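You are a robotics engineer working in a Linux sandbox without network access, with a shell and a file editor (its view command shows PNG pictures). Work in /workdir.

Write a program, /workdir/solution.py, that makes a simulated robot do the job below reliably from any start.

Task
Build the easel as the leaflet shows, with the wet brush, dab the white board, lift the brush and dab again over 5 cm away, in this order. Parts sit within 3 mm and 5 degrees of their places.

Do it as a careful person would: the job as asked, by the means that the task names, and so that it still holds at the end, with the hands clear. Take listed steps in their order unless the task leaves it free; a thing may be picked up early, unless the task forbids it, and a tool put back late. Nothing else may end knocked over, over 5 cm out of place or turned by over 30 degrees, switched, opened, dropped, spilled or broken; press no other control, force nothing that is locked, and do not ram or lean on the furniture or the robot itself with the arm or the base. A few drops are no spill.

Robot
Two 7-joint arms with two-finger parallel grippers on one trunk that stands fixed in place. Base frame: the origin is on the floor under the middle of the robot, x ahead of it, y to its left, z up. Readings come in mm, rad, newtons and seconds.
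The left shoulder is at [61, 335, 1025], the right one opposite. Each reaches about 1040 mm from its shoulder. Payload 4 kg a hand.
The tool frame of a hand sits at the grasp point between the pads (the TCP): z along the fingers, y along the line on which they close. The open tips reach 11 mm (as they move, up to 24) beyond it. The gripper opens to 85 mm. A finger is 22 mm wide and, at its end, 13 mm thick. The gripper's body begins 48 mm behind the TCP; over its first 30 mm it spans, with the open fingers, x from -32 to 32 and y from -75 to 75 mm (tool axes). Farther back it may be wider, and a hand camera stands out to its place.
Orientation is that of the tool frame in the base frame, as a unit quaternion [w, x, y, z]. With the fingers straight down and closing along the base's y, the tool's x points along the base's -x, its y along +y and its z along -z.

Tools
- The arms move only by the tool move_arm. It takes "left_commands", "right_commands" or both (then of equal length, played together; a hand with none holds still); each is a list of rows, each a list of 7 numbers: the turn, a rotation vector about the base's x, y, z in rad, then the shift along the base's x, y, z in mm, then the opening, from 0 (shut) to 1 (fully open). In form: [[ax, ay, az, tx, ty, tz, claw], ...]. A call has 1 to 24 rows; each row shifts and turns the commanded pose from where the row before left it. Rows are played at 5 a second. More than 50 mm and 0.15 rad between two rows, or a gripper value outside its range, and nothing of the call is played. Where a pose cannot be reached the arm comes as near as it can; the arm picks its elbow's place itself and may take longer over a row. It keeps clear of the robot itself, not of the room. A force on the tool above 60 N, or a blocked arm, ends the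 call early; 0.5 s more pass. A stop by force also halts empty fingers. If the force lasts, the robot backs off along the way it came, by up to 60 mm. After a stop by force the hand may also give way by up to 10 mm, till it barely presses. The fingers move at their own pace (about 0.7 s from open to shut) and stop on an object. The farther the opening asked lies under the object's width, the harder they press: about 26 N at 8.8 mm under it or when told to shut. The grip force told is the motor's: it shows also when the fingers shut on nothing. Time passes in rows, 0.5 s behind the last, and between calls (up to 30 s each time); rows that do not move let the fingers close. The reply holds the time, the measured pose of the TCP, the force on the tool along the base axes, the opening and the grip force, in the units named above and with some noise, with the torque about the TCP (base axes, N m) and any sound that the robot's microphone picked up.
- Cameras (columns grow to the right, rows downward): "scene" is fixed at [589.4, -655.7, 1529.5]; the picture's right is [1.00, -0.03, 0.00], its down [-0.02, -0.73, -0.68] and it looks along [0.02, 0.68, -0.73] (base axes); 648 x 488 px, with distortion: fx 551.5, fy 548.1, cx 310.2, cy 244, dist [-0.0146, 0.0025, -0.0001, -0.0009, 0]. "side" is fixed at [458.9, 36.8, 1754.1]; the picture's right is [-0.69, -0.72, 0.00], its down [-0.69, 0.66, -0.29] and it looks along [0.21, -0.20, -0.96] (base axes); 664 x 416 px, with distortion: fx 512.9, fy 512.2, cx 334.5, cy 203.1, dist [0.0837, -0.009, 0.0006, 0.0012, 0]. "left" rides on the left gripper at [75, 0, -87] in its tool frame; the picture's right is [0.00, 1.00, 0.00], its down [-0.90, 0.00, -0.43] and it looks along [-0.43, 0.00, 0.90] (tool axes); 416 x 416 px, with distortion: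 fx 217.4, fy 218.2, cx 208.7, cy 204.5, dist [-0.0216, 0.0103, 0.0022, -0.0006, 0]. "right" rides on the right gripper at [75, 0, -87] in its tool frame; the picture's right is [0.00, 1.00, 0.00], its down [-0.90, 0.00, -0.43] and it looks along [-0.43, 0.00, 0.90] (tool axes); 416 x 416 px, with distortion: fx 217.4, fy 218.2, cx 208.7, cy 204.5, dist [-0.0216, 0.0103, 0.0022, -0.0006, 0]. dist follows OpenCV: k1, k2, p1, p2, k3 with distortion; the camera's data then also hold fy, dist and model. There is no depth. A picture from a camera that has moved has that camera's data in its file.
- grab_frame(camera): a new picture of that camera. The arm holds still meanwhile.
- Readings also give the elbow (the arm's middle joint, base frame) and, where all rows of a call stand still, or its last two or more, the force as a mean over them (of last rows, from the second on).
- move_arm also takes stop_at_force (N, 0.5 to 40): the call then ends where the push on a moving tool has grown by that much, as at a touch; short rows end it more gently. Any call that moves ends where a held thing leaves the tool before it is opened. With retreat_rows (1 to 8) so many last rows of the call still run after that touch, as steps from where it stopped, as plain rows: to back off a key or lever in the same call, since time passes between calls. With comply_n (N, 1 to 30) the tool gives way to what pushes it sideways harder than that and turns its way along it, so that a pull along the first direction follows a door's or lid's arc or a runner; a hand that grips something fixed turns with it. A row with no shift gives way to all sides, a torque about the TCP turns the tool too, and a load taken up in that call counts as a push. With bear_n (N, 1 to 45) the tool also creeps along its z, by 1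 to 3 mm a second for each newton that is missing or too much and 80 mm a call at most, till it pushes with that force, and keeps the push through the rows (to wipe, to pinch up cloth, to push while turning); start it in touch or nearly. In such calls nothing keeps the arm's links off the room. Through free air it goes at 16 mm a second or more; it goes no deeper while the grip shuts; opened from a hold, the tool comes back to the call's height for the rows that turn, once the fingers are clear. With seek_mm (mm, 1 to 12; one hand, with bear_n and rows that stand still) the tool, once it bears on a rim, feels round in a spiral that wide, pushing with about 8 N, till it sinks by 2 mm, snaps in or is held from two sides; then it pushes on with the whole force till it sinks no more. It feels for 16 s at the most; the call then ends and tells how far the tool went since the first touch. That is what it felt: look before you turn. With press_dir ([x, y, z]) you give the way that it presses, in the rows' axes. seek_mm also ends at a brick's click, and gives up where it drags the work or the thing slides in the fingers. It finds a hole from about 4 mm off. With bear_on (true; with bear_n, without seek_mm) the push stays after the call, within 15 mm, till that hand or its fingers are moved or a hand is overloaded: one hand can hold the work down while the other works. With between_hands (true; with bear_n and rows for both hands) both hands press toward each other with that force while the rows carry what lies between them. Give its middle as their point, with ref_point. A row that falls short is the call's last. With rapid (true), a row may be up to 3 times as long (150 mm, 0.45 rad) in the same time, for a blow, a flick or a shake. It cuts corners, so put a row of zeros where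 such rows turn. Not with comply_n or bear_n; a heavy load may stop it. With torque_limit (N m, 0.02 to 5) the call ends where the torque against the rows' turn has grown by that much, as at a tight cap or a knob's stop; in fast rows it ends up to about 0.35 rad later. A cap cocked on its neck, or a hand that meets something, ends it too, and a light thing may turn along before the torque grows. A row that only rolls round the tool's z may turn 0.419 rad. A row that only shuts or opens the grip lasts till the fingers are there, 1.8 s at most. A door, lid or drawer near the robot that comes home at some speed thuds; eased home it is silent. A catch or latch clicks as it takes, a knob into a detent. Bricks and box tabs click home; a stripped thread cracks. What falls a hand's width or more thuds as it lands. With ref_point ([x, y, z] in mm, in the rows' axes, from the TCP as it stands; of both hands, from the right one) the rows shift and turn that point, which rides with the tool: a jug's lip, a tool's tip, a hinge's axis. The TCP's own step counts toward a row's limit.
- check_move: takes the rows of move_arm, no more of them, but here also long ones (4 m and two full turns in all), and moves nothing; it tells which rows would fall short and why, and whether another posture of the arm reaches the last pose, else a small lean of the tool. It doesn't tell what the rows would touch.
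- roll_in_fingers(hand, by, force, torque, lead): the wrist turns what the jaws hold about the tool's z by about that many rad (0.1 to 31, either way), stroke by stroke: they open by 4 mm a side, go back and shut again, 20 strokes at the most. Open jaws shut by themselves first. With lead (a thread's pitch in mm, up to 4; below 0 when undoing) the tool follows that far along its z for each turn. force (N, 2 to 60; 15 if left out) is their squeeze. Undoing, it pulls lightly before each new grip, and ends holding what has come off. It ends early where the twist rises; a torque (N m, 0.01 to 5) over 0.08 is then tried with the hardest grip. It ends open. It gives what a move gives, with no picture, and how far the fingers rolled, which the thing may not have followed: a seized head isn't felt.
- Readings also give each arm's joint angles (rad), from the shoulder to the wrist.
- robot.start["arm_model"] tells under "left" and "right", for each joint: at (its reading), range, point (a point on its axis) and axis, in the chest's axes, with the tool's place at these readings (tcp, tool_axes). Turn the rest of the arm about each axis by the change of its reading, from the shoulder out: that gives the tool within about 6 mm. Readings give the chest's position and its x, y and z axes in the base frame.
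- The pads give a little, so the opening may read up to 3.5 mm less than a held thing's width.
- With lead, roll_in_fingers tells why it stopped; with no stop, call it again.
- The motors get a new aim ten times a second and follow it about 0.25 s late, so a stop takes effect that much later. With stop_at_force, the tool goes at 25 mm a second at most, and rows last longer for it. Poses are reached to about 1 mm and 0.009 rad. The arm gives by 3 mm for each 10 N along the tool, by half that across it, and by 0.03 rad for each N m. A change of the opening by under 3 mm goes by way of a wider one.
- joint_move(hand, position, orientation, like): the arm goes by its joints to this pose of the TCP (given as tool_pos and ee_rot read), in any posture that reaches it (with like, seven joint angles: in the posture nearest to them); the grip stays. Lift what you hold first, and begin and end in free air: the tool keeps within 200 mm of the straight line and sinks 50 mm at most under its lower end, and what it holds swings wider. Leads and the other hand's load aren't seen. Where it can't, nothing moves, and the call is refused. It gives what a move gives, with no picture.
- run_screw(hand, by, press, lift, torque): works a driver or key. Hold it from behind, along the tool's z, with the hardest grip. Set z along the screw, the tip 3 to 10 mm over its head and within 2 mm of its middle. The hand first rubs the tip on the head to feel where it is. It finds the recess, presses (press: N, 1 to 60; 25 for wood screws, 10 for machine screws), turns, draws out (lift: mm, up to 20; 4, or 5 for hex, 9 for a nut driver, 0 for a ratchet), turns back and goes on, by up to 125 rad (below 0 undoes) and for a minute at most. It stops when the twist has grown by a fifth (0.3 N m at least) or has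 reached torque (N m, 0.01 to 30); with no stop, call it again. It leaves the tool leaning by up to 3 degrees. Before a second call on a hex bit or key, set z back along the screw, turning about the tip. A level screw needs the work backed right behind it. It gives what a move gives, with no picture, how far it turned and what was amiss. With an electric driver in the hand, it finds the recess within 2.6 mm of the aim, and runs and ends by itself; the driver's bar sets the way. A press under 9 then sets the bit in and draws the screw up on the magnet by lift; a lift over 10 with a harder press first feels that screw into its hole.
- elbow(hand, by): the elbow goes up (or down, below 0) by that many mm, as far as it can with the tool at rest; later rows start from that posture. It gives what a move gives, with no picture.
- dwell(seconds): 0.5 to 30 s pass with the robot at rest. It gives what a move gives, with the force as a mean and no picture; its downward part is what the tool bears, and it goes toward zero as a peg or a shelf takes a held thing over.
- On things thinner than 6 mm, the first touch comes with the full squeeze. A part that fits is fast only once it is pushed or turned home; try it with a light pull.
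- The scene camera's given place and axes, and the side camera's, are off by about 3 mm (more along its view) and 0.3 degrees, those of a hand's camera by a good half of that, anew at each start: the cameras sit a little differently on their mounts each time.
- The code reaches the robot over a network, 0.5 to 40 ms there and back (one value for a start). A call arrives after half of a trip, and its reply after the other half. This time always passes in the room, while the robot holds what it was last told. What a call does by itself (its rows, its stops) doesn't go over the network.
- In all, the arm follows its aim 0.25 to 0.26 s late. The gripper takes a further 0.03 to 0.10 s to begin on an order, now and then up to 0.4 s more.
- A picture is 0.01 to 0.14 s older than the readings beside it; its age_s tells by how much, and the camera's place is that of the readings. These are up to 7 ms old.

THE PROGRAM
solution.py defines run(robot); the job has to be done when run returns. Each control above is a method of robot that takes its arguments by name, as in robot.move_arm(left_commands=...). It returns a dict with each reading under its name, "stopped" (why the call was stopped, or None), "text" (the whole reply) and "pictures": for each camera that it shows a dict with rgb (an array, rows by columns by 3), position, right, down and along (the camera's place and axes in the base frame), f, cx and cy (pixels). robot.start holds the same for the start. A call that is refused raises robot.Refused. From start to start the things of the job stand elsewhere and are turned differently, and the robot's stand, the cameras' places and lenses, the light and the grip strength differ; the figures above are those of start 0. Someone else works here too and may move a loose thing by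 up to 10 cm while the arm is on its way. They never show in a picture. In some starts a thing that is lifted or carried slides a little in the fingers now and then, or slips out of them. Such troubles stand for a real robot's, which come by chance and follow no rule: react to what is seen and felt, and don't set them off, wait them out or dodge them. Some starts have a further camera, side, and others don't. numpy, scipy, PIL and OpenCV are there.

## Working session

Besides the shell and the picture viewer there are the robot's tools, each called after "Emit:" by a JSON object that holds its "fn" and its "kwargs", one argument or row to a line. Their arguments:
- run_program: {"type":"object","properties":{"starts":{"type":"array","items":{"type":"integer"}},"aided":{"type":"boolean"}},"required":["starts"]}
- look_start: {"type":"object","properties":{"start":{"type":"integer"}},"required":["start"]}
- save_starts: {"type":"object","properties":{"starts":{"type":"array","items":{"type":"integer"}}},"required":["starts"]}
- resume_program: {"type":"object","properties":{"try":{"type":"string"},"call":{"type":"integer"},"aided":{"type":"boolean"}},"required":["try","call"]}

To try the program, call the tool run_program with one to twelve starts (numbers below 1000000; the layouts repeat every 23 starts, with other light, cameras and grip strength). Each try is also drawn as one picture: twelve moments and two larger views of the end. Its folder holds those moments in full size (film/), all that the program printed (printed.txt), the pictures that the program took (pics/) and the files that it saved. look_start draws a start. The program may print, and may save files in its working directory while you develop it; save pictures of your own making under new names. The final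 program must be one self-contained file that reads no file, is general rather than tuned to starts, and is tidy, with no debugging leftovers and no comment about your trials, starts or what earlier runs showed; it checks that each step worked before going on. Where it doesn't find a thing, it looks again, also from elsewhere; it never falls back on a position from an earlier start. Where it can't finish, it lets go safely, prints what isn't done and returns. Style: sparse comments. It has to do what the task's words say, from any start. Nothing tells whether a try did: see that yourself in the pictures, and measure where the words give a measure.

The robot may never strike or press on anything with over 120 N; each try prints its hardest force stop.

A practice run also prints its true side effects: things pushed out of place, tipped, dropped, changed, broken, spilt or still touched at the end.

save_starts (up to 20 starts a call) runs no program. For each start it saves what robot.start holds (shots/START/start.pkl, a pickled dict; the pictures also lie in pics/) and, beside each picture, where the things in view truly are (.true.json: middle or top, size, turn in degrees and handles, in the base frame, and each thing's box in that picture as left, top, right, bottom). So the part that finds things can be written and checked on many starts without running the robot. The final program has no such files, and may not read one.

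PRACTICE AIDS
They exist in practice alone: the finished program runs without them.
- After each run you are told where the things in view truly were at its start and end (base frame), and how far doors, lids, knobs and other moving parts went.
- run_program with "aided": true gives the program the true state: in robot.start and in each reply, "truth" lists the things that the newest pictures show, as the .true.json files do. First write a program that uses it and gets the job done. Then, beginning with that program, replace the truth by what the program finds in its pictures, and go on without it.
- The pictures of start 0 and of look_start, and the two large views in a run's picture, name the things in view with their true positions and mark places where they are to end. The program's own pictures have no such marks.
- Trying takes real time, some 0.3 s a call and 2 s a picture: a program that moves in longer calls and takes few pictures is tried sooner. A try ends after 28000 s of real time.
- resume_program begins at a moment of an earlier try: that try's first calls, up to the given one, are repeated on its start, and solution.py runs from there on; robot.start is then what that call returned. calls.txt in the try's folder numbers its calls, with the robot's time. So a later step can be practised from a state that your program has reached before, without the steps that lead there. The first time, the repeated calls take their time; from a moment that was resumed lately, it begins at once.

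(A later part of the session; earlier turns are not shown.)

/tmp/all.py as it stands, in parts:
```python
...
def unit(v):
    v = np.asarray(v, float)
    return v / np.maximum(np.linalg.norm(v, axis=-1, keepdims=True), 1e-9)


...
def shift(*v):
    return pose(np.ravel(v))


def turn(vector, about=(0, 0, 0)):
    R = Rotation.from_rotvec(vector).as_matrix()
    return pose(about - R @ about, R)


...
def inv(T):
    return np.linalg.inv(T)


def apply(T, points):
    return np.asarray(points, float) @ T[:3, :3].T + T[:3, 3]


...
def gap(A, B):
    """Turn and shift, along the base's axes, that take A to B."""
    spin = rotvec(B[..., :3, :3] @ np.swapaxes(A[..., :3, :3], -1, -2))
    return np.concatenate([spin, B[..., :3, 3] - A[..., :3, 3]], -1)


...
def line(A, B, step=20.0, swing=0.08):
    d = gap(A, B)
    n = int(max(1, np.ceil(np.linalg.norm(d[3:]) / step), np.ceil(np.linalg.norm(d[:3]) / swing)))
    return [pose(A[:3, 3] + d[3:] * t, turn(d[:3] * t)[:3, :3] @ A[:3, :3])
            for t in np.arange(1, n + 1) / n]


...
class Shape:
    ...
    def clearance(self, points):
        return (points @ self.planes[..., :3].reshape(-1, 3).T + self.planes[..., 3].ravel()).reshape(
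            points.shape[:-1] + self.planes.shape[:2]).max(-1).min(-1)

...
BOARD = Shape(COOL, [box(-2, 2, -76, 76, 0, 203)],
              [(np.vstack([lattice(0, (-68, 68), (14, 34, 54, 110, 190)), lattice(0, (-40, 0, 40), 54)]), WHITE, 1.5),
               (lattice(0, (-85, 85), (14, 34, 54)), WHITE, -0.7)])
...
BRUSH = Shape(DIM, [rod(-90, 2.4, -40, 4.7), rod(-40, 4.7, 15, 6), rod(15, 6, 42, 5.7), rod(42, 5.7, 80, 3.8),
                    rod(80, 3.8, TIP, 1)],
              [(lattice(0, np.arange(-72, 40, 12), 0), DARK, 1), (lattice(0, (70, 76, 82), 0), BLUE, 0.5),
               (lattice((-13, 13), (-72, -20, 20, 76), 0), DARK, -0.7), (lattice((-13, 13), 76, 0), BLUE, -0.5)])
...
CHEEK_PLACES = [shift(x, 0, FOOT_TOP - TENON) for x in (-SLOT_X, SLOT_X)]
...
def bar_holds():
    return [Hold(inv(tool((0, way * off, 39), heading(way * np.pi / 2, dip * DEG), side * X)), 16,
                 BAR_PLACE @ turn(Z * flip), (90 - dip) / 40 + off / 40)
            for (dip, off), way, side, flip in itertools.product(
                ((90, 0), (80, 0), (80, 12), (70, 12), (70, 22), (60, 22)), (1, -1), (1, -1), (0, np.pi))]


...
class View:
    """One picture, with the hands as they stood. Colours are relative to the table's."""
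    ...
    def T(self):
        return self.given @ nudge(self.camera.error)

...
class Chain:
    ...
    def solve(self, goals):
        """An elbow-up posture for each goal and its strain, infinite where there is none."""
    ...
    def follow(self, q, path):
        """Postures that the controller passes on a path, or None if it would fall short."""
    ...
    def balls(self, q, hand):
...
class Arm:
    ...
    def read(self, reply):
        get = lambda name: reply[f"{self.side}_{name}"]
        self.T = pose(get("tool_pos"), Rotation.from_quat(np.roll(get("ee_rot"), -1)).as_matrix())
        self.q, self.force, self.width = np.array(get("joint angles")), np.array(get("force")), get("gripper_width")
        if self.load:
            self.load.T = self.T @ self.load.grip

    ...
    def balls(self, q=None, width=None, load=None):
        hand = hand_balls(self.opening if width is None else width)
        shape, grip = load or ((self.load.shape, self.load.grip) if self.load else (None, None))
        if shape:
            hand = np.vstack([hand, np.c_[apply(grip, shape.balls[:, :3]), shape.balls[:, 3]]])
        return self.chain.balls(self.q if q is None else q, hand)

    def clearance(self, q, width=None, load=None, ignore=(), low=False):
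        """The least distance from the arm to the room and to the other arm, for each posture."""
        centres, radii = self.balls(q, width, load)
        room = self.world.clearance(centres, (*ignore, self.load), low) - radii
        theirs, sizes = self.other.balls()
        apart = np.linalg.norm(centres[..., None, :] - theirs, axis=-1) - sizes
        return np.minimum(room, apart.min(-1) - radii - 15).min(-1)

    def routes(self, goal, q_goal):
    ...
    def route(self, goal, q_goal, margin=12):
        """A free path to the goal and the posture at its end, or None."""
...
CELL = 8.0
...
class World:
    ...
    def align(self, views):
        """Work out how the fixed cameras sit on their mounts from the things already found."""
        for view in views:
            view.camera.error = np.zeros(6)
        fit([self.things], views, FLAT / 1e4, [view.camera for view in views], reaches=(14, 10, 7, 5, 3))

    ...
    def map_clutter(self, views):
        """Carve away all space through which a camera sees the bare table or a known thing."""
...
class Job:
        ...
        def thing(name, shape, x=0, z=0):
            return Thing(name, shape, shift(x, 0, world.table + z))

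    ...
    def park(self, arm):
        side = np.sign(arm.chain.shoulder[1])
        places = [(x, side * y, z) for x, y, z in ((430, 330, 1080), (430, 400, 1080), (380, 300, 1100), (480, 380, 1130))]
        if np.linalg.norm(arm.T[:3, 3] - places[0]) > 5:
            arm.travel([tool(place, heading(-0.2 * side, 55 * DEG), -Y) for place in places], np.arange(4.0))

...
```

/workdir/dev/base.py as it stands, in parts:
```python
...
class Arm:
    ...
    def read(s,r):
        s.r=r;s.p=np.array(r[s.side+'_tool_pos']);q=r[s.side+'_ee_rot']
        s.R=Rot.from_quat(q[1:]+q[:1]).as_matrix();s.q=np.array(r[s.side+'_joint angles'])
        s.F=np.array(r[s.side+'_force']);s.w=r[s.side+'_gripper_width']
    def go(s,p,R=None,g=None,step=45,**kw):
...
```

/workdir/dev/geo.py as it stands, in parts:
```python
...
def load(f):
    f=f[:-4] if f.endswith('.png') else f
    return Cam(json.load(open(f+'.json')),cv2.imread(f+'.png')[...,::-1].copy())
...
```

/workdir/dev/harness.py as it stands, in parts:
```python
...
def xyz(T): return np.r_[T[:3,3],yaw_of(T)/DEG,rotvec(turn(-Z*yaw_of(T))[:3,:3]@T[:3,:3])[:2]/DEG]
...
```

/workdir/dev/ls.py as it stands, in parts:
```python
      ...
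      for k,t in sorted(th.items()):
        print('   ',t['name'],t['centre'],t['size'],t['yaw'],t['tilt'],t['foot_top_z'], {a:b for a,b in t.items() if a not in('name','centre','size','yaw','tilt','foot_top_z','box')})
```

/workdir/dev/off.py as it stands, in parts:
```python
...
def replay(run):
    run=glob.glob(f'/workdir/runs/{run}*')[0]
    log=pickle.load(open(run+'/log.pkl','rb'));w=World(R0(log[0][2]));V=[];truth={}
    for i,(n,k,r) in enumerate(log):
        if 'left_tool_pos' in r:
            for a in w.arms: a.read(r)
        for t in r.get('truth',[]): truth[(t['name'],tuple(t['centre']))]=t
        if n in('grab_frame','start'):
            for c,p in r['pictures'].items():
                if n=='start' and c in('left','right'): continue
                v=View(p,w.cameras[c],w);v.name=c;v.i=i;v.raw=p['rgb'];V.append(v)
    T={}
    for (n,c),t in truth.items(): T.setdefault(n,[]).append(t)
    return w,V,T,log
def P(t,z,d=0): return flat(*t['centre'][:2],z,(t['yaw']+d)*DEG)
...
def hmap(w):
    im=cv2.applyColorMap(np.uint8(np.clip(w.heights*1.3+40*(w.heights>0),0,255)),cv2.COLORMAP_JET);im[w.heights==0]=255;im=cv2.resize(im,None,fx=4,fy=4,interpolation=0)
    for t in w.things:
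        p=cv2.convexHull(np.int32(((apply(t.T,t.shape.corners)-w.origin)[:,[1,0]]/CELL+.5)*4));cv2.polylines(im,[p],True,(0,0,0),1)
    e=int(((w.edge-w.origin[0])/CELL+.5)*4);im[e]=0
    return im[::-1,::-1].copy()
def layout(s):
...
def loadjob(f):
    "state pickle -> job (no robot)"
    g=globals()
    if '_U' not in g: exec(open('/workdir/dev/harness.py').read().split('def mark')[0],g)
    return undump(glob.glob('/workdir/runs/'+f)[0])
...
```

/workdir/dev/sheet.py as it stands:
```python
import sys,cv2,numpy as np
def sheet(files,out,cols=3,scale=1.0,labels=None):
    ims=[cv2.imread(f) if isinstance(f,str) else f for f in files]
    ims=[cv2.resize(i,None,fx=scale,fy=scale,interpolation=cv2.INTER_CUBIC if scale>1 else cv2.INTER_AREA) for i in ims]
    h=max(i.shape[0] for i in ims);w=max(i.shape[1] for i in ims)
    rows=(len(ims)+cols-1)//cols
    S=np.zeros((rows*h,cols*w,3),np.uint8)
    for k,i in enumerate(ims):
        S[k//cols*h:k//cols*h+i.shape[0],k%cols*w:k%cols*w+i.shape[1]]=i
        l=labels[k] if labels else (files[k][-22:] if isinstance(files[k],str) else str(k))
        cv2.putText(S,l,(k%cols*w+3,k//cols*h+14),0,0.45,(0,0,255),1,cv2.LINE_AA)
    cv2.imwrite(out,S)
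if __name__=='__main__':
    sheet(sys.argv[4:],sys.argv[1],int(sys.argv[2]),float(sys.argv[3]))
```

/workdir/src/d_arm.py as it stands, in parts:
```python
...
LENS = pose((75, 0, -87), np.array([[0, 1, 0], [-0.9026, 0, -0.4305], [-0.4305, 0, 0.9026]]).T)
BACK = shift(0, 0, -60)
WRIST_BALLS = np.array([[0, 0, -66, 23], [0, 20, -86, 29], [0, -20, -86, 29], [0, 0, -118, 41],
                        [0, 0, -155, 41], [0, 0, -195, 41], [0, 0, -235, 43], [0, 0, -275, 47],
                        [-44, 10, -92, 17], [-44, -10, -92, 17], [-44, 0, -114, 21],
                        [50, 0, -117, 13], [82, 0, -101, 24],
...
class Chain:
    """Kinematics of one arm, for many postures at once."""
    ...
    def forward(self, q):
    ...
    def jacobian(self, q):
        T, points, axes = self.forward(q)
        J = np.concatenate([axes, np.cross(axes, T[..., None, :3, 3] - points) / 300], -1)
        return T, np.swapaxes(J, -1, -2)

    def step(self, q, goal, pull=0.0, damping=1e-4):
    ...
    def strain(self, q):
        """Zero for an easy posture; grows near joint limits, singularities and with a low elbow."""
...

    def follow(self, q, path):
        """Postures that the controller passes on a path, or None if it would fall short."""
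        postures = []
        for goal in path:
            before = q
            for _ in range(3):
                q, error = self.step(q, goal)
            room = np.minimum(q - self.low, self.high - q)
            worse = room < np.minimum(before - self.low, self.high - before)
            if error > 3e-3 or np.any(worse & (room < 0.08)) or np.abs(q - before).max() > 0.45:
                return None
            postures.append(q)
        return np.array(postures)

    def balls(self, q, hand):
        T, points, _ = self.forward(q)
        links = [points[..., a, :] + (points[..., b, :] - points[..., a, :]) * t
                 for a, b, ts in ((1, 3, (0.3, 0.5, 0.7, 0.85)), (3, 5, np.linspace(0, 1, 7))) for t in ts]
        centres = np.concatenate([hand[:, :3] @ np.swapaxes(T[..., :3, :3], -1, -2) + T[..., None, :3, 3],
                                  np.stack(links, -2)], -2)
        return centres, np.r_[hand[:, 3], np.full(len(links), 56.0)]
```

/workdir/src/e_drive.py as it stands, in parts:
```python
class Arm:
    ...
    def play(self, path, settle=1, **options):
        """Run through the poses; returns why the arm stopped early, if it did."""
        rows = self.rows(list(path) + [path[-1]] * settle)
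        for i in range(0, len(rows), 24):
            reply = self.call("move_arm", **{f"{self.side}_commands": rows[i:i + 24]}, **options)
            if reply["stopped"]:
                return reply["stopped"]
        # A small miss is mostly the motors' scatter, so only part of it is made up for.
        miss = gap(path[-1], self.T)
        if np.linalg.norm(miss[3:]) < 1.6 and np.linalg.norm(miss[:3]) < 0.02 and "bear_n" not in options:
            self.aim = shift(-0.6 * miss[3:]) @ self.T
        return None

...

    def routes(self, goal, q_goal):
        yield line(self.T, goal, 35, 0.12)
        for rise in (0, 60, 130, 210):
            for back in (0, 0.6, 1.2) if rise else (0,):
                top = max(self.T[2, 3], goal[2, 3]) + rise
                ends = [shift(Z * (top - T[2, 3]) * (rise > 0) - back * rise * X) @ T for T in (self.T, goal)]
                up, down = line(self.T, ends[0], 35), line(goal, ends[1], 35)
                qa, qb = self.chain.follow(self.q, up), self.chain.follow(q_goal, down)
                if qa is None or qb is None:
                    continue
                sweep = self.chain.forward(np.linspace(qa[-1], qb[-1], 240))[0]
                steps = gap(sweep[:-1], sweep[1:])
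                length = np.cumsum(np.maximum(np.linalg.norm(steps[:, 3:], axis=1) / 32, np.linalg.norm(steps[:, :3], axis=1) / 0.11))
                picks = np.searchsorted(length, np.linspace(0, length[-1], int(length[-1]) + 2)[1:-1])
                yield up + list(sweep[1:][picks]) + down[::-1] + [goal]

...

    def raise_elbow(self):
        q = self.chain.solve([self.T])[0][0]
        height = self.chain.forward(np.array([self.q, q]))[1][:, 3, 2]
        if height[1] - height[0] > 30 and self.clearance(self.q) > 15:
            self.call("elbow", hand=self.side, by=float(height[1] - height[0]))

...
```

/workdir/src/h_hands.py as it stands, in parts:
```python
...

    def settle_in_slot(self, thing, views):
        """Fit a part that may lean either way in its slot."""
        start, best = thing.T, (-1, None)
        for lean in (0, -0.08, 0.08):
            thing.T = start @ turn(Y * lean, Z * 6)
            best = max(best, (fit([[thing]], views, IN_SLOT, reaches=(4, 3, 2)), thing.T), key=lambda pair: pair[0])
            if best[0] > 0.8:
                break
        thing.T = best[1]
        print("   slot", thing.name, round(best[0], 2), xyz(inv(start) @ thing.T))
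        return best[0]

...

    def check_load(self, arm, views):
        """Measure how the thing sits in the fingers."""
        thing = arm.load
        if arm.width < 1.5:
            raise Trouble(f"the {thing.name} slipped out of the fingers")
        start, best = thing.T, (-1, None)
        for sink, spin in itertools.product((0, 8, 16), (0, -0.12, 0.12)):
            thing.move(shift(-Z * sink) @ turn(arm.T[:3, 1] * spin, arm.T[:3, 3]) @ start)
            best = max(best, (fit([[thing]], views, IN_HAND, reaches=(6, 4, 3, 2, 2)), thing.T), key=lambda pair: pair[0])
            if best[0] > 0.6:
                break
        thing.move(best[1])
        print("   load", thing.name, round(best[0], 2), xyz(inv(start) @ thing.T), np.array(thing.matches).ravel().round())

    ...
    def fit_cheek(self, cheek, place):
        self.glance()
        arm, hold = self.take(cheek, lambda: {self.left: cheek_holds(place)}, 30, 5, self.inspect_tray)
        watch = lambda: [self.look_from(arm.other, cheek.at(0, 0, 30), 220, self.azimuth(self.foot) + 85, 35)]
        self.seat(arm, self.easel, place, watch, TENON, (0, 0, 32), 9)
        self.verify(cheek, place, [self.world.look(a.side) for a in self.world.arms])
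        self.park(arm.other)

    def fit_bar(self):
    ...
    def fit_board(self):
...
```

Emit:
{"fn": "resume_program", "kwargs": {
  "try": "022_start16",
  "call": 114,
  "aided": true
}}

```text
start 16: the program crashed; ended at 221 s after 0 calls; force stops 0; side effects: easel bar is still touched; picture: runs/023_start16/film.png
truly, at the start (base frame, mm): easel foot middle [641.0, 61.0, 752.0], turned -105.0 degrees; easel cheek middle [655.0, 303.0, 827.0], turned -87.0 degrees; easel cheek middle [657.0, 261.0, 827.0], turned -87.0 degrees; cross bar middle [658.0, 219.0, 764.0], turned 3.0 degrees; white board middle [831.0, -15.0, 848.0], turned -56.0 degrees; wet brush middle [604.0, -136.0, 768.0], turned -100.0 degrees; brush rest middle [604.0, -136.0, 755.0], turned -100.0 degrees; easel parts holder middle [656.0, 261.0, 749.0], turned -87.0 degrees; grey joint bracket middle [625.0, -350.0, 756.0], turned -90.0 degrees; mini canvas middle [650.0, 485.0, 748.0], turned -85.0 degrees; mixing slab middle [745.0, -145.0, 746.0], turned -90.0 degrees
truly, at the end (base frame, mm): easel foot middle [641.0, 61.0, 752.0], turned -105.0 degrees; easel cheek middle [653.0, 104.0, 828.0], turned -105.0 degrees; easel cheek middle [630.0, 17.0, 828.0], turned -105.0 degrees; cross bar middle [659.0, 218.0, 794.0], turned 3.0 degrees; white board middle [831.0, -15.0, 848.0], turned -56.0 degrees; wet brush middle [604.0, -136.0, 768.0], turned -100.0 degrees; easel parts holder middle [656.0, 260.0, 749.0], turned -87.0 degrees; mini canvas middle [650.0, 485.0, 748.0], turned -85.0 degrees; paint set middle [760.0, 475.0, 749.0], turned -94.0 degrees; white board holder middle [831.0, -15.0, 765.0], turned -56.0 degrees; brush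 rest middle [604.0, -136.0, 755.0], turned -100.0 degrees; grey joint bracket middle [625.0, -350.0, 756.0], turned -90.0 degrees; mixing slab middle [745.0, -145.0, 746.0], turned -90.0 degrees; grey joint bracket middle [625.0, -435.0, 756.0], turned -90.0 degrees; leaflet middle [1071.0, 187.0, 873.0], turned -87.0 degrees; blue servo middle [735.0, -365.0, 760.0], turned -90.0 degrees
Traceback (most recent call last):
  File "solution.py", line 1293, in run
    go(job)
    ~~^^^^^
  File "solution.py", line 1300, in go
    job.fit_bar();del job.take,job.glance;mark(job,'bar')
    ~~~~~~~~~~~^^
  File "solution.py", line 1210, in fit_bar
    self.seat(arm, self.easel, hold.place, watch, 20, (0, 12, 40), 9)
    ~~~~~~~~~^^^^^^^^^^^^^^^^^^^^^^^^^^^^^^^^^^^^^^^^^^^^^^^^^^^^^^^^
  File "solution.py", line 1154, in seat
    bring()
    ~~~~~^^
  File "solution.py", line 1152, in bring
    arm.travel(stops[:1], margin=8, check=lambda i, q: arm.chain.follow(q, stops[1:]) is not None)
    ~~~~~~~~~~^^^^^^^^^^^^^^^^^^^^^^^^^^^^^^^^^^^^^^^^^^^^^^^^^^^^^^^^^^^^^^^^^^^^^^^^^^^^^^^^^^^^
  File "solution.py", line 729, in travel
    raise NoWay(f"the {self.side} arm finds no way")
<run_path>.NoWay: the left arm finds no way
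Traceback (most recent call last):
  File "solution.py", line 1296, in run
    _pk.dump(_spy.log,open('log.pkl','wb'));mark(job,'end')
                                            ~~~~^^^^^^^^^^^
  File "solution.py", line 1274, in mark
    dump(job,'state_'+name);print(f'== {name} call {_spy.n} t {_spy.t:.0f} cpu {_time.process_time():.0f}',World.debug[:] or '');World.debug.clear()
    ~~~~^^^^^^^^^^^^^^^^^^^
  File "solution.py", line 1271, in dump
    with open(name+'.pkl','wb') as f: _P(f).dump(o)
                                      ~~~~~~~~~~^^^
AttributeError: Can't get local object 'go.<locals>.<lambda>'
```

```bash
cd /workdir; cat > /tmp/t.py <<'E'
exec(open('/workdir/dev/off.py').read())
job=loadjob('022*/state_end.pkl');w=job.world;a=job.left;b=job.bar
place=bar_holds()[4].place
at=lambda y,h:job.foot.T@shift(0,y,0)@place@shift(0,0,h)@inv(b.grip)
goal=at(12,40);q,s=a.chain.solve([goal])
print(a.q,a.clearance(a.q),a.clearance(q),a.route(goal,q[0],8) is not None,a.chain.follow(q[0],[at(0,26),at(0,0)]))
for p in a.routes(goal,q[0]):
    Q=a.chain.follow(a.q,p);print(len(p),None if Q is None else a.clearance(Q).round())
c,r=a.balls(q[0]);d=w.clearance(c,(b,))-r;k=d.argmin();print(k,r[k],apply(inv(job.foot.T),c[k]),d[k])
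E
python /tmp/t.py
```

```text
[ 0.04  0.92 -0.22  1.18  0.12  1.04 -0.27] 17.845972153106118 [17.] False [[ 0.43  1.03 -0.    0.73  0.    1.39 -1.74]
 [ 0.43  1.05 -0.    0.77  0.    1.33 -1.74]]
11 [23. 13.  5.  6. -1. -4. -8. -8. -5.  9. 17.]
14 [17. 21. 22. 15. 13.  8. -4. -4. -4. -6. -9.  8. 17. 17.]
18 [36. 36. 45. 87. 68. 60. 48. 33. 19.  8. -1. -2.  7. 11.  7. 14. 17. 17.]
18 [34. 31. 45. 85. 59. 55. 52. 41. 28. 20. 13.  8.  1. -3. -2.  1. -0. 17.]
20 [32. 29. 49. 70. 87. 77. 70. 62. 53. 46. 38. 33. 28. 25. 23. 27. 26.  1. -4. 17.]
24 [ 33.  30.  42.  61.  83.  90. 220. 219. 219. 219.  67.  66.  66.  65.  66.  66.  66.  67.  67.  41.  15.  -1.   3.  17.]
26 [ 31.  38.  63.  77.  88.  93. 195. 220. 220. 219. 219. 219. 219. 219. 219. 219. 219. 219. 220. 220.  93.  63.  33.   5.  -5.  17.]
28 [ 32.  31.  52.  82.  89. 207. 238. 257. 270. 282. 287. 297. 300. 300. 299. 299. 299. 300. 293. 278. 264. 270. 240.  57.  27.   1.  -0.  17.]
33 [ 30.  45.  73.  79.  90. 101. 198. 224. 249. 274. 300. 300. 301. 301. 301. 301. 301. 301. 301. 282. 264. 247. 229. 234. 236. 237. 216.  88.  59.  30.   3.  -5.  17.]
126 3.0 [-42.    42.25 108.  ] 16.999999999999545
```

```bash
cd /workdir; python - <<'E'
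s=open('src/d_arm.py').read()
a=s.index('    def follow(');b=s.index('    def balls(self, q, hand)')
s=s[:a]+'''    def track(self, q, path):
        """The postures that the controller passes on a path, and whether it has kept up so far."""
        postures, good = [], []
        for goal in path:
            before = q
            for _ in range(3):
                q, error = self.step(q, goal)
            room = np.minimum(q - self.low, self.high - q)
            cornered = (room < np.minimum(before - self.low, self.high - before)) & (room < 0.08)
            postures.append(q)
            good.append((error < 3e-3) & ~cornered.any(-1) & (np.abs(q - before).max(-1) < 0.45))
            if not good[-1].any() and q.ndim == 1:
                break
        return np.array(postures), np.logical_and.accumulate(good)

    def follow(self, q, path):
        postures, good = self.track(q, path)
        return postures if good[-1] else None

'''+s[b:]
s=s.replace('''BACK = shift(0, 0, -60)
''','''BACK = shift(0, 0, -60)
WAYS_OUT = unit([(0, 0, 1), (-0.6, 0, 1), (-1, 0, 0.6), (-1, 0, 0), (1, 0, 0), (1, 0, 1)]
                + [(x, y, z) for y in (-1, 1) for x, z in ((0, 0), (0, 1), (-1, 1), (1, 0.3))])
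''')
open('src/d_arm.py','w').write(s)
s=open('src/e_drive.py').read()
a=s.index('    def routes(');b=s.index('    def raise_elbow')
s=s[:a]+'''    def ways_out(self, T, q, free):
        """Straight paths away from a pose, each with its last pose and posture."""
        paths = np.array([[shift(way * 20 * k) @ T for way in WAYS_OUT] for k in range(1, 13)])
        postures, good = self.chain.track(np.tile(q, (len(WAYS_OUT), 1)), paths)
        good = np.logical_and.accumulate(good & free(postures))
        return [([], T, q)] + [(list(paths[:k + 1, i]), paths[k, i], postures[k, i])
                               for k in (2, 6, 11) for i in np.flatnonzero(good[k])]

    def routes(self, goal, q_goal, free):
        """Paths to try: the straight one, then ways out of both ends joined by a sweep of the joints."""
        yield line(self.T, goal, 35, 0.12)
        pairs = itertools.product(self.ways_out(self.T, self.q, free), self.ways_out(goal, q_goal, free))
        pairs = sorted(pairs, key=lambda p: 20 * len(p[0][0] + p[1][0]) + np.linalg.norm((p[0][1] - p[1][1])[:3, 3])
                       - 0.5 * (p[0][1] + p[1][1])[2, 3])
        for (up, _, qa), (down, _, qb) in pairs[:400]:
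            if free(np.linspace(qa, qb, 6)[1:-1]).all() and free(np.linspace(qa, qb, 20)).all():
                sweep = self.chain.forward(np.linspace(qa, qb, 240))[0]
                steps = np.linalg.norm(gap(sweep[:-1], sweep[1:]).reshape(-1, 2, 3), axis=2)
                length = np.cumsum((steps / (0.11, 32)).max(1))
                picks = np.searchsorted(length, np.linspace(0, length[-1], int(length[-1]) + 2)[1:-1])
                yield up + list(sweep[1:][picks]) + down[::-1] + [goal]

    def route(self, goal, q_goal, margin):
        """A free path to the goal and the posture at its end, or None."""
        ends = np.array([self.q, q_goal])
        places, room = self.chain.forward(ends)[0][:, :3, 3], self.clearance(ends)

        def free(q):
            away = np.linalg.norm(self.chain.forward(q)[0][..., None, :3, 3] - places, axis=-1)
            return self.clearance(q) >= np.minimum(margin + 4, (room - 2 + 0.1 * away).min(-1))

        best = None
        for path in itertools.islice(self.routes(goal, q_goal, free), 10):
            q = self.chain.follow(self.q, path)
            if q is None or not free(q).all() or not free(np.linspace(np.vstack([self.q, q[:-1]]), q, 5)[1:-1]).all():
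                continue
            excess = float(self.chain.strain(q[-1]) - self.chain.strain(q_goal))
            if best is None or excess < best[0]:
                best = excess, path, q[-1]
            if excess < 0.25:
                break
        return best and best[1:]

'''+s[b:]
open('src/e_drive.py','w').write(s)
E
cat > dev/fake.py <<'E'
# kinematic stand-in for the robot: planning checks without pictures
exec(open('/workdir/dev/off.py').read())
import geo,traceback
class Fake:
    Refused=ValueError
    def __init__(s,start):
        s.start=start;s.n=0;s.rows=0;s.thick=0
        s.ch={k:Chain(start,k) for k in('left','right')};s.q={k:np.array(start[k+'_joint angles']) for k in s.ch};s.w={k:85. for k in s.ch}
    def reply(s):
        s.n+=1;r={'stopped':None}
        for k,c in s.ch.items():
            T=c.forward(s.q[k])[0];r.update({k+'_tool_pos':T[:3,3],k+'_ee_rot':np.roll(Rotation.from_matrix(T[:3,:3]).as_quat(),1),k+'_joint angles':s.q[k],k+'_force':np.zeros(3),k+'_gripper_width':s.w[k]})
        return r
    def move_arm(s,ref_point=None,**k):
        ref=None if ref_point is None else s.ch['right'].forward(s.q['right'])[0][:3,3]+ref_point
        for a,c in s.ch.items():
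            T=c.forward(s.q[a])[0];p=ref
            for row in k.get(a+'_commands',[]):
                row=np.array(row);s.rows+=1
                assert np.linalg.norm(row[:3])<=.15 and np.linalg.norm(row[3:6])<=50 and 0<=row[6]<=1,row
                T=shift(row[3:6])@turn(row[:3],T[:3,3] if p is None else p)@T
                if p is not None: p=p+row[3:6]
                for _ in range(4): s.q[a]=c.step(s.q[a],T)[0]
                s.w[a]=max(row[6]*85,s.thick)
        return s.reply()
    def dwell(s,**k): return s.reply()
    def elbow(s,hand,by):
        c=s.ch[hand];T=c.forward(s.q[hand])[0];qq=c.solve([T])[0][0];q=s.q[hand]
        for _ in range(30): q=c.step(q,T,.2*(qq-q))[0]
        for _ in range(3): q=c.step(q,T)[0]
        s.q[hand]=q;return s.reply()
def fake_job(s):
    st=pickle.load(open(f'/workdir/shots/{s}/start.pkl','rb'));rb=Fake(st);job=Job(rb);w=job.world;G,T=layout(s)
    for a,b in zip(sum(job.groups,[]),sum(G,[])): a.T=b.T
    w.things=sum(job.groups,[])
    cells=w.cells();H=np.zeros(w.size[:2])
    vs=[View(st['pictures'][c],w.cameras[c],w) for c in w.fixed];w.align(vs);w.map_clutter(vs)
    far=cells[:,:,0,0]>900;H[far]=w.heights[far]
    for n,L in T.items():
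        if n in('easel foot','easel cheek','cross bar','white board','wet brush','brush rest','easel parts holder','white board holder','leaflet'): continue
        for t in L:
            l=apply(inv(P(t,0)),cells[:,:,0]);m=(np.abs(l[...,0])<t['size'][0]/2+6)&(np.abs(l[...,1])<t['size'][1]/2+6);H[m]=np.maximum(H[m],t['foot_top_z'][1]-740+8)
    w.heights=H;w.room=distance_transform_edt(cells[...,2]-w.table>H[...,None])*CELL-CELL/2
    w.look=lambda n:None
    for n in('stayed','glance','verify','check_load','settle_in_slot'): setattr(job,n,lambda *a,**k:True)
    take=job.take
    def take2(thing,*a,**k):
        rb.thick={BOARD:4,BRUSH:11}.get(thing.shape,5);return take(thing,*a,**k)
    job.take=take2
    return job
_fit=fit
def fit(groups,views,*a,**k):
    return _fit(groups,views,*a,**k) if views and views[0] is not None else 1.0
_print=print
def quiet(keep=('hold',)):
    globals()['print']=lambda *a,**k:_print(*a,**k) if not(isinstance(a[0],str) and a[0].startswith('   ')) or any(x in a[0] for x in keep) else None
E
cat > /tmp/t.py <<'E'
exec(open('/workdir/dev/fake.py').read());quiet()
for s in (16,6,11,17):
    job=fake_job(s);t0=time.time()
    try:
        for a in job.world.arms: job.park(a)
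        for k in(0,1): job.fit_cheek(job.cheeks[k],CHEEK_PLACES[k])
        job.fit_bar();job.fit_board()
    except Trouble: print(traceback.format_exc()[-700:])
    print(s,job.world.robot.n,job.world.robot.rows,round(time.time()-t0))
E
python /tmp/t.py
```

```text
   hold cheek left 4 0.3 0.0 [ 0.13  0.51  0.04  2.11 -0.58 -0.14  0.45]
   hold cheek left 4 0.4 0.0 [ 0.43  0.53  0.29  2.09 -0.26 -0.08 -0.01]
   hold cross bar left 0 0.0 0.0 [ 0.32  0.89  0.3   1.14 -0.26  1.15 -0.07]
tmp/t.py", line 7, in <module>
    job.fit_bar();job.fit_board()
    ~~~~~~~~~~~^^
  File "/tmp/all.py", line 1223, in fit_bar
    self.seat(arm, self.easel, hold.place, watch, 20, (0, 12, 40), 9)
    ~~~~~~~~~^^^^^^^^^^^^^^^^^^^^^^^^^^^^^^^^^^^^^^^^^^^^^^^^^^^^^^^^
  File "/tmp/all.py", line 1167, in seat
    bring()
    ~~~~~^^
  File "/tmp/all.py", line 1165, in bring
    arm.travel(stops[:1], margin=8, check=lambda i, q: arm.chain.follow(q, stops[1:]) is not None)
    ~~~~~~~~~~^^^^^^^^^^^^^^^^^^^^^^^^^^^^^^^^^^^^^^^^^^^^^^^^^^^^^^^^^^^^^^^^^^^^^^^^^^^^^^^^^^^^
  File "/tmp/all.py", line 742, in travel
    raise NoWay(f"the {self.side} arm finds no way")
NoWay: the left arm finds no way

16 43 313 14
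   hold cheek left 8 0.2 0.0 [-0.33  0.79 -0.74  2.05 -0.86 -0.64  1.01]
   hold cheek left 8 0.2 0.0 [-0.12  0.74 -0.58  2.02 -0.89 -0.6   0.89]
   hold cross bar left 33 2.1 0.0 [ 0.66  0.91  0.74  1.36 -0.74  0.77  0.28]
tmp/t.py", line 7, in <module>
    job.fit_bar();job.fit_board()
    ~~~~~~~~~~~^^
  File "/tmp/all.py", line 1223, in fit_bar
    self.seat(arm, self.easel, hold.place, watch, 20, (0, 12, 40), 9)
    ~~~~~~~~~^^^^^^^^^^^^^^^^^^^^^^^^^^^^^^^^^^^^^^^^^^^^^^^^^^^^^^^^
  File "/tmp/all.py", line 1167, in seat
    bring()
    ~~~~~^^
  File "/tmp/all.py", line 1165, in bring
    arm.travel(stops[:1], margin=8, check=lambda i, q: arm.chain.follow(q, stops[1:]) is not None)
    ~~~~~~~~~~^^^^^^^^^^^^^^^^^^^^^^^^^^^^^^^^^^^^^^^^^^^^^^^^^^^^^^^^^^^^^^^^^^^^^^^^^^^^^^^^^^^^
  File "/tmp/all.py", line 742, in travel
    raise NoWay(f"the {self.side} arm finds no way")
NoWay: the left arm finds no way

6 42 310 11
   hold cheek left 4 0.5 0.0 [-0.23  0.54 -0.2   2.07 -1.79  0.19  2.22]
   hold cheek left 4 0.4 0.0 [-0.05  0.5  -0.1   2.13 -2.08  0.2   2.41]
   hold cross bar left 4 0.0 0.0 [ 0.56  0.85  0.61  1.33 -0.5   1.11  0.51]
most recent call last):
  File "/tmp/t.py", line 7, in <module>
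    job.fit_bar();job.fit_board()
                  ~~~~~~~~~~~~~^^
  File "/tmp/all.py", line 1245, in fit_board
    arm, hold = self.take(board, options, 60, 4, lambda: self.inspect(board, (0, 0, 90), 320, 45))
                ~~~~~~~~~^^^^^^^^^^^^^^^^^^^^^^^^^^^^^^^^^^^^^^^^^^^^^^^^^^^^^^^^^^^^^^^^^^^^^^^^^
  File "<string>", line 48, in take2
  File "/tmp/all.py", line 1115, in take
    arm, hold = self.reach_for(options(), thing, lift)
                ~~~~~~~~~~~~~~^^^^^^^^^^^^^^^^^^^^^^^^
  File "/tmp/all.py", line 1094, in reach_for
    raise Trouble(f"the {thing.name} is out of reach")
Trouble: the board is out of reach

11 59 557 26
   hold cheek left 8 0.3 0.0 [ 0.47  0.68  0.61  2.14 -2.14  0.74  2.34]
   hold cheek left 4 0.4 0.0 [-0.09  0.6  -0.39  2.   -0.67 -0.05  0.98]
   hold cross bar left 33 1.7 0.0 [ 0.73  0.79  0.66  1.6   2.28 -0.68 -2.34]
tmp/t.py", line 7, in <module>
    job.fit_bar();job.fit_board()
    ~~~~~~~~~~~^^
  File "/tmp/all.py", line 1223, in fit_bar
    self.seat(arm, self.easel, hold.place, watch, 20, (0, 12, 40), 9)
    ~~~~~~~~~^^^^^^^^^^^^^^^^^^^^^^^^^^^^^^^^^^^^^^^^^^^^^^^^^^^^^^^^
  File "/tmp/all.py", line 1167, in seat
    bring()
    ~~~~~^^
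  File "/tmp/all.py", line 1165, in bring
    arm.travel(stops[:1], margin=8, check=lambda i, q: arm.chain.follow(q, stops[1:]) is not None)
    ~~~~~~~~~~^^^^^^^^^^^^^^^^^^^^^^^^^^^^^^^^^^^^^^^^^^^^^^^^^^^^^^^^^^^^^^^^^^^^^^^^^^^^^^^^^^^^
  File "/tmp/all.py", line 742, in travel
    raise NoWay(f"the {self.side} arm finds no way")
NoWay: the left arm finds no way

17 42 364 31
```

```bash
cd /workdir; python - <<'E'
s=open('src/d_arm.py').read()
a=s.index('    def track(');b=s.index('    def balls(self, q, hand)')
s=s[:a]+'''    def follow(self, q, path):
        """Postures that the controller passes on a path, or None if it would fall short."""
        postures = []
        for goal in path:
            before = q
            for _ in range(3):
                q, error = self.step(q, goal)
            room = np.minimum(q - self.low, self.high - q)
            worse = room < np.minimum(before - self.low, self.high - before)
            if error > 3e-3 or np.any(worse & (room < 0.08)) or np.abs(q - before).max() > 0.45:
                return None
            postures.append(q)
        return np.array(postures)

    def fan(self, q):
        """Postures along each way out, once with the tool kept level and once with it free to tilt."""
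        ways = np.tile(np.c_[0 * WAYS_OUT, WAYS_OUT * 20 / 300], (2, 1))[..., None]
        weights = np.repeat([[1, 1, 1, 1, 1, 1], [0.03, 0.03, 0.03, 1, 1, 1]], len(WAYS_OUT), 0)[..., None]
        postures = [np.tile(q, (len(ways), 1))]
        for _ in range(12):
            J = self.jacobian(postures[-1])[1] * weights
            Jt = np.swapaxes(J, -1, -2)
            postures.append(postures[-1] + (Jt @ np.linalg.solve(J @ Jt + 2e-3 * np.eye(6), ways))[..., 0])
        return np.array(postures[1:])

'''+s[b:]
open('src/d_arm.py','w').write(s)
s=open('src/e_drive.py').read()
a=s.index('    def ways_out(');b=s.index('    def routes(')
s=s[:a]+'''    def ways_out(self, T, q, free):
        """Free paths away from a pose, each with its last pose and posture."""
        postures = self.chain.fan(q)
        paths = self.chain.forward(postures)[0]
        paths[..., :3, 3] += (T - self.chain.forward(q)[0])[:3, 3]
        good = np.logical_and.accumulate(free(postures) & (self.chain.strain(postures) < self.chain.strain(q) + 1))
        return [([], T, q)] + [(list(paths[:k + 1, i]), paths[k, i], postures[k, i])
                               for k in (2, 6, 11) for i in np.flatnonzero(good[k])]

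'''+s[b:]
s=s.replace('pairs[:400]','pairs[:100] + pairs[100::8]')
open('src/e_drive.py','w').write(s)
E
python /tmp/t.py 2>&1 | grep -v "^  File\|^    \|^$\|^tmp\|^most"; cat > /tmp/t2.py <<'E'
exec(open('/workdir/dev/fake.py').read())
ims=[]
for s in range(23):
    job=fake_job(s);w=job.world;im=hmap(w)
    for t,l in((job.foot,(0,-65,0)),(job.tray,(0,-70,0)),(job.brush,(0,90,0))):
        p=((t.at(l)-w.origin)[[1,0]]/CELL+.5)*4;cv2.circle(im,(int(im.shape[1]-p[0]),int(im.shape[0]-p[1])),4,(0,0,255),-1)
    ims.append(im[90:380,110:600])
    print(s,*[xyz(t.T)[[0,1,3]].round().astype(int) for t in(job.foot,job.tray,job.block,job.rest)],round(w.edge))
sheet(ims,'out/a.png',4,.75)
E
python /tmp/t2.py
```

```text
   hold cheek left 4 0.3 0.0 [ 0.1   0.51 -0.01  2.11 -0.7  -0.15  0.57]
   hold cheek left 4 0.4 0.0 [ 0.41  0.53  0.26  2.08 -0.39 -0.09  0.12]
   hold cross bar left 0 0.0 0.0 [ 0.32  0.89  0.3   1.14 -0.26  1.15 -0.07]
Trouble: the board is out of reach
16 57 470 34
   hold cheek left 8 0.2 0.0 [-0.3   0.76 -0.69  2.05 -0.84 -0.61  0.96]
   hold cheek left 8 0.2 0.0 [-0.09  0.72 -0.54  2.02 -0.87 -0.58  0.85]
   hold cross bar left 33 2.1 0.0 [ 0.66  0.91  0.74  1.36 -0.74  0.77  0.28]
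NoWay: the left arm finds no way
6 42 312 17
   hold cheek left 4 0.5 0.0 [-0.13  0.53 -0.07  2.08 -1.75  0.25  2.16]
   hold cheek left 4 0.4 0.0 [-0.05  0.5  -0.1   2.13 -2.08  0.2   2.41]
   hold cross bar left 4 0.0 0.0 [ 0.56  0.85  0.62  1.33 -0.51  1.11  0.52]
NoWay: the left arm finds no way
11 44 414 29
   hold cheek left 8 0.3 0.0 [ 0.5   0.68  0.64  2.14 -2.13  0.76  2.33]
   hold cheek left 8 0.2 0.0 [ 0.14  0.6  -0.02  2.17 -2.62  0.45  2.9 ]
   hold cross bar left 33 1.7 0.0 [ 0.86  0.87  0.92  1.6  -1.1   0.83  0.95]
NoWay: the left arm finds no way
17 45 367 21
0 [ 686  -40 -175] [718 133 -60] [ 841 -190   -3] [ 548 -233 -161] 496
1 [ 656   67 -176] [612 288 -75] [839 -41  -5] [ 577 -167  164] 488
2 [637   1  13] [ 621  177 -101] [ 809 -154   -4] [ 593 -233  177] 496
3 [ 592   19 -147] [661 201 -86] [ 824 -146  -28] [ 551 -195  157] 488
4 [ 631   27 -159] [706 226 -90] [ 843 -146   -8] [ 557 -222  160] 488
5 [675  13  -1] [654 202 -79] [ 805 -140    0] [ 572 -187  167] 488
6 [697  -3 -90] [713 205 -93] [ 800 -193    5] [ 555 -226  155] 496
7 [602   4 -16] [675 192 -61] [ 840 -238  -21] [ 592 -225  171] 488
8 [ 695  -32 -178] [612 133 -90] [ 823 -279  -36] [ 555 -250  172] 488
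9 [689 -33  85] [669 172 -97] [ 854 -189   -3] [ 620 -265 -162] 544
10 [654  18  90] [ 682  208 -106] [ 806 -225  -18] [ 561 -133  176] 496
11 [624  18 -60] [ 629  229 -113] [ 818 -227  -22] [ 558 -230 -151] 496
12 [694  66  71] [718 273 -73] [ 893 -163   35] [ 620 -173  179] 536
13 [653  14  -8] [612 200 -88] [ 829 -160    5] [ 578 -181 -173] 496
14 [657 137  91] [637 301 -79] [816  36  -3] [ 592  -51 -170] 488
15 [ 713 -129   80] [710 118 -76] [ 847 -246   -3] [ 570 -186 -167] 488
16 [ 641   61 -105] [656 261 -87] [831 -15  34] [ 604 -136  170] 544
17 [668 -32 -97] [ 654  150 -117] [ 819 -272   16] [ 569 -257  173] 496
18 [705 -46  49] [ 596  173 -106] [ 850 -281  -21] [ 595 -284  178] 488
19 [695  70 159] [602 281 -65] [ 844 -113  -10] [ 542 -117 -171] 488
20 [676  30  88] [615 205 -89] [ 839 -179    1] [ 570 -124 -177] 488
21 [ 609   14 -161] [ 658  242 -125] [ 804 -129   15] [ 575 -234 -180] 488
22 [687 -56 174] [652 174 -62] [ 871 -253  -28] [ 580 -202  178] 544
```

View /workdir/out/a.png

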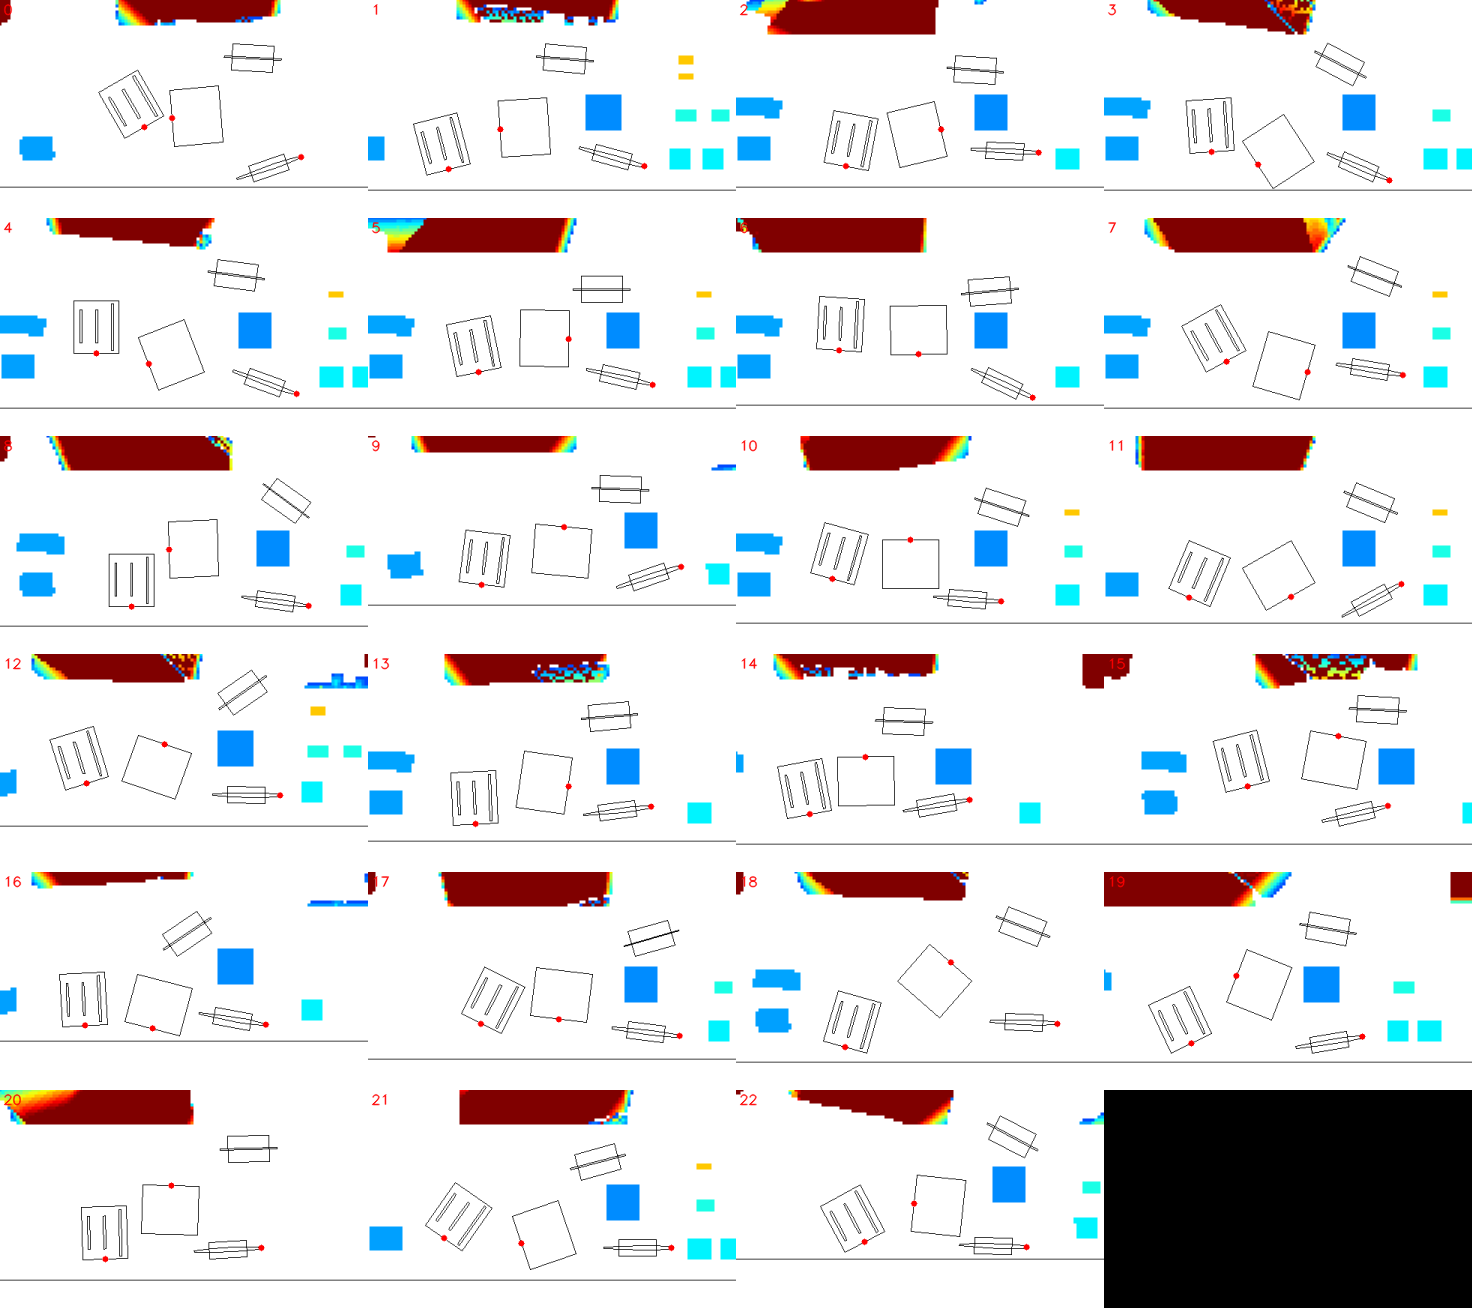

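```bash
cd /workdir; tail -42 runs/009*/solution.py; cut -c1-260 runs/009*/printed.txt | tail -30; python - <<'E'
import pickle,glob
log=pickle.load(open(glob.glob('runs/009*/log.pkl')[0],'rb'))
for n,k,r in log:
    if k.get('between_hands'): print({a:b for a,b in k.items() if 'commands' not in a},len(k['left_commands']),k['left_commands'][0]);print(r['text'][:700]);break
E
```

```text
    R=Rot.from_matrix(C.T@CAMR).as_matrix()
    return c-R@CAMP,R
def toolR(z,y):
    z=unit(z);y=unit(np.asarray(y)-z*np.dot(y,z));return np.array([np.cross(y,z),y,z]).T
def thing(r,name): return [t for t in r['truth'] if t['name']==name]
import pickle
LOG=[]
class Spy:
    def __init__(s,r): s.r=r;s.start=r.start;s.Refused=r.Refused
    def __getattr__(s,n):
        def f(**k):
            r=getattr(s.r,n)(**k);LOG.append((n,k,{a:b for a,b in r.items() if a!='pictures'}));pickle.dump(LOG,open('log.pkl','wb'));return r
        return f
def run(robot):
    robot=Spy(robot)
    np.set_printoptions(precision=2,suppress=True)
    L=Arm(robot,'left');Rr=Arm(robot,'right')
    L.g=Rr.g=0
    L.go([450,250,1080]);Rr.go([450,-250,1080])
    for stroke,turn in enumerate((45,90,45)):
        for rep in range(2):
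            f=[t for c in ('scene','side') for t in thing(robot.grab_frame(camera=c),'easel foot')][0];print(f)
            c=np.array(f['centre'][:2]+[769.]);yaw=f['yaw']
            want=-turn/2 if stroke<2 else -45
            k=round((want+90-yaw)/90); a=yaw+90*k-90; half=75 if k%2==0 else 65
            T=rz(np.radians(a));n=T@[0,1,0]
            for arm,s in ((L,1),(Rr,-1)):
                R=rz(np.radians(a))@toolR([0.45,-s*0.05,-1],[0,1,0])
                p=c+s*n*(half+13+8)-R[:,2]*23-[0,0,19]
                arm.goal=(p,R)
                if rep==0: arm.go(p*[1,1,0]+[0,0,950],R)
                arm.go(p+[0,0,30],R);print(arm.q)
        for arm in (L,Rr): arm.go(*arm.goal,step=5,stop_at_force=8)
        r=robot.move_arm(left_commands=[[0]*7]*5,right_commands=[[0]*7]*5,between_hands=True,bear_n=14,ref_point=list(c-Rr.p));L.read(r);Rr.read(r);print(L.p,Rr.p,L.F,Rr.F,r['stopped'])
        rows=[[0,0,np.radians(turn)/24,-1 if stroke==0 else 0,0,0,0]]*24
        r=robot.move_arm(left_commands=rows,right_commands=rows,between_hands=True,bear_n=14,ref_point=list(c-Rr.p));L.read(r);Rr.read(r);print(L.p,Rr.p,L.F,Rr.F,r['stopped'],L.q,Rr.q)
        if stroke==0: print(r['text'][-400:])
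        n=unit(L.p-Rr.p)
        r=robot.move_arm(left_commands=[[0,0,0,*(n*5),0]]*2,right_commands=[[0,0,0,*(-n*5),0]]*2);L.read(r);Rr.read(r)
        for arm in (L,Rr): arm.go(arm.p*[1,1,0]+[0,0,950])
    L.go([450,250,1080]);Rr.go([450,-250,1080])
    print(thing(robot.grab_frame(camera='scene'),'easel foot'))
right err [ 0.6 -0.8 -0.3] [-0.4  0.3  0.4] 0.0
[ 0.51  1.   -0.46  1.25  0.92  1.13  1.02]
stopped stopped in row 7 (left hand): the force on the tool changed by as much as was asked; the commanded pose now lies on the row's line, as far along as the tool got
left err [-1.6  1.  34. ] [-1.  -0.5  0. ] 0.0
right err [-0.1  0.3 -0.8] [-0.5 -0.1 -0.9] 0.0
[704.5  86.1 804.7] [604.1  -2.6 773.4] [ 2.4 -0.3  4.5] [-3.  -2.5  0.1] None
[616.8  40.4 794.9] [704.5   8.2 785.6] [-8.  13.5  3.4] [  7.2 -15.1   1. ] None [ 0.12  1.4  -1.43  1.35  1.76  1.63  0.95] [-0.01  1.24 -1.    1.17  1.03  0.78  2.92]
left err [  -1.9   -4.8 -108.5] [-2.   1.4 -0.1] 0.0
right err [  -0.5    4.5 -143.4] [ 2.  -1.4 -3.4] 0.0
{'name': 'easel foot', 'centre': [716.0, 68.0, 752.0], 'size': [150.0, 130.0, 23.0], 'yaw': 154.0, 'tilt': 0, 'foot_top_z': [740.0, 763.0]}
left err [-0.2  0.3 -0.2] [-1.  -0.1 -0.3] 0.0
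left err [ 0.2 -0.9 -0.3] [ 0.3  0.5 -0.9] 0.0
[-0.32  1.49 -1.58  1.26  1.67  1.22  2.63]
right err [0.  0.  0.7] [ 0.1 -0.1 -0.8] 0.0
right err [-1.9  0.   0.5] [ 1.   0.5 -0.2] 0.0
[ 0.4   1.05 -0.54  1.18  1.04  0.99  1.45]
{'name': 'easel foot', 'centre': [716.0, 68.0, 752.0], 'size': [150.0, 130.0, 23.0], 'yaw': 154.0, 'tilt': 0, 'foot_top_z': [740.0, 763.0]}
left err [-0.8  0.1  0.5] [0.9 0.8 0.5] 0.0
[-0.32  1.49 -1.58  1.26  1.66  1.22  2.63]
right err [ 0.6  0.2 -0.7] [-0.6  0.6 -0.5] 0.0
[ 0.4   1.06 -0.54  1.16  1.03  1.    1.47]
left err [0.9 1.1 0.2] [ 0.5 -1.4  0.8] 0.0
right err [-0.2  0.   0.8] [ 0.3 -0.9 -0.2] 0.0
[741.2 141.8 770.7] [675.5   3.2 772.2] [ 5.3  8.8 -0.3] [-10.8 -12.3   6.4] None
[693.1 136.4 769.7] [743.8  -8.1 769. ] [-4.2 14.5  2.8] [  5.2 -11.7  -2.4] None [-0.14  1.42 -1.38  1.41  1.81  1.4   1.5 ] [ 0.15  1.21 -0.77  1.07  1.08  0.79  2.42]
left err [ 0.3 -2.1  0.2] [ 0.3 -1.1 -0.4] 0.0
right err [-2.6  4.8  0.9] [ 0.7 -1.3 -0.9] 0.0
left err [0.2 0.3 0.7] [ 0.   0.5 -0.1] 0.0
right err [-0.5 -0.4 -1.2] [ 0.4  0.  -0.5] 0.0
[{'name': 'easel foot', 'centre': [723.0, 70.0, 752.0], 'size': [150.0, 130.0, 23.0], 'yaw': -162.0, 'tilt': 0, 'foot_top_z': [740.0, 763.0]}]
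{'between_hands': True, 'bear_n': 14, 'ref_point': [np.float64(12.5), np.float64(96.3), np.float64(-2.2000000000000455)]} 5 [0, 0, 0, 0, 0, 0, 0]
t: 15.7
left_tool_pos: [668.9, 116.7, 770.3]
left_ee_rot: [0.209, 0.017, 0.978, -0.021]
left_force: [-3.7, 11.3, 2.7]
left_mean force: [-1.47, 5.38, 1.72]
left_moment: [0.15, 0.0, 0.02]
left_gripper_width: 0.0
left_grasp_force: 21.5
left_joint angles: [0.291, 0.885, -0.161, 1.574, 0.702, 0.353, 2.187]
left_elbow: [372.8, 243.3, 1292.1]
right_tool_pos: [663.9, -56.6, 771.8]
right_ee_rot: [0.207, 0.017, 0.978, 0.007]
right_force: [-3.9, -13.6, 4.1]
right_mean force: [-2.25, -7.42, 2.22]
right_moment: [-0.15, 0.02, -0.03]
right_gripper_width: 0.0
right_grasp_force: 15.3
right_joint angles: [0.426, 0.925, -0.157, 1.461, 0.721, 0.489, 2.011]
right_elbow: [371.3, -198.2, 1280.2]
left joints allow 
```

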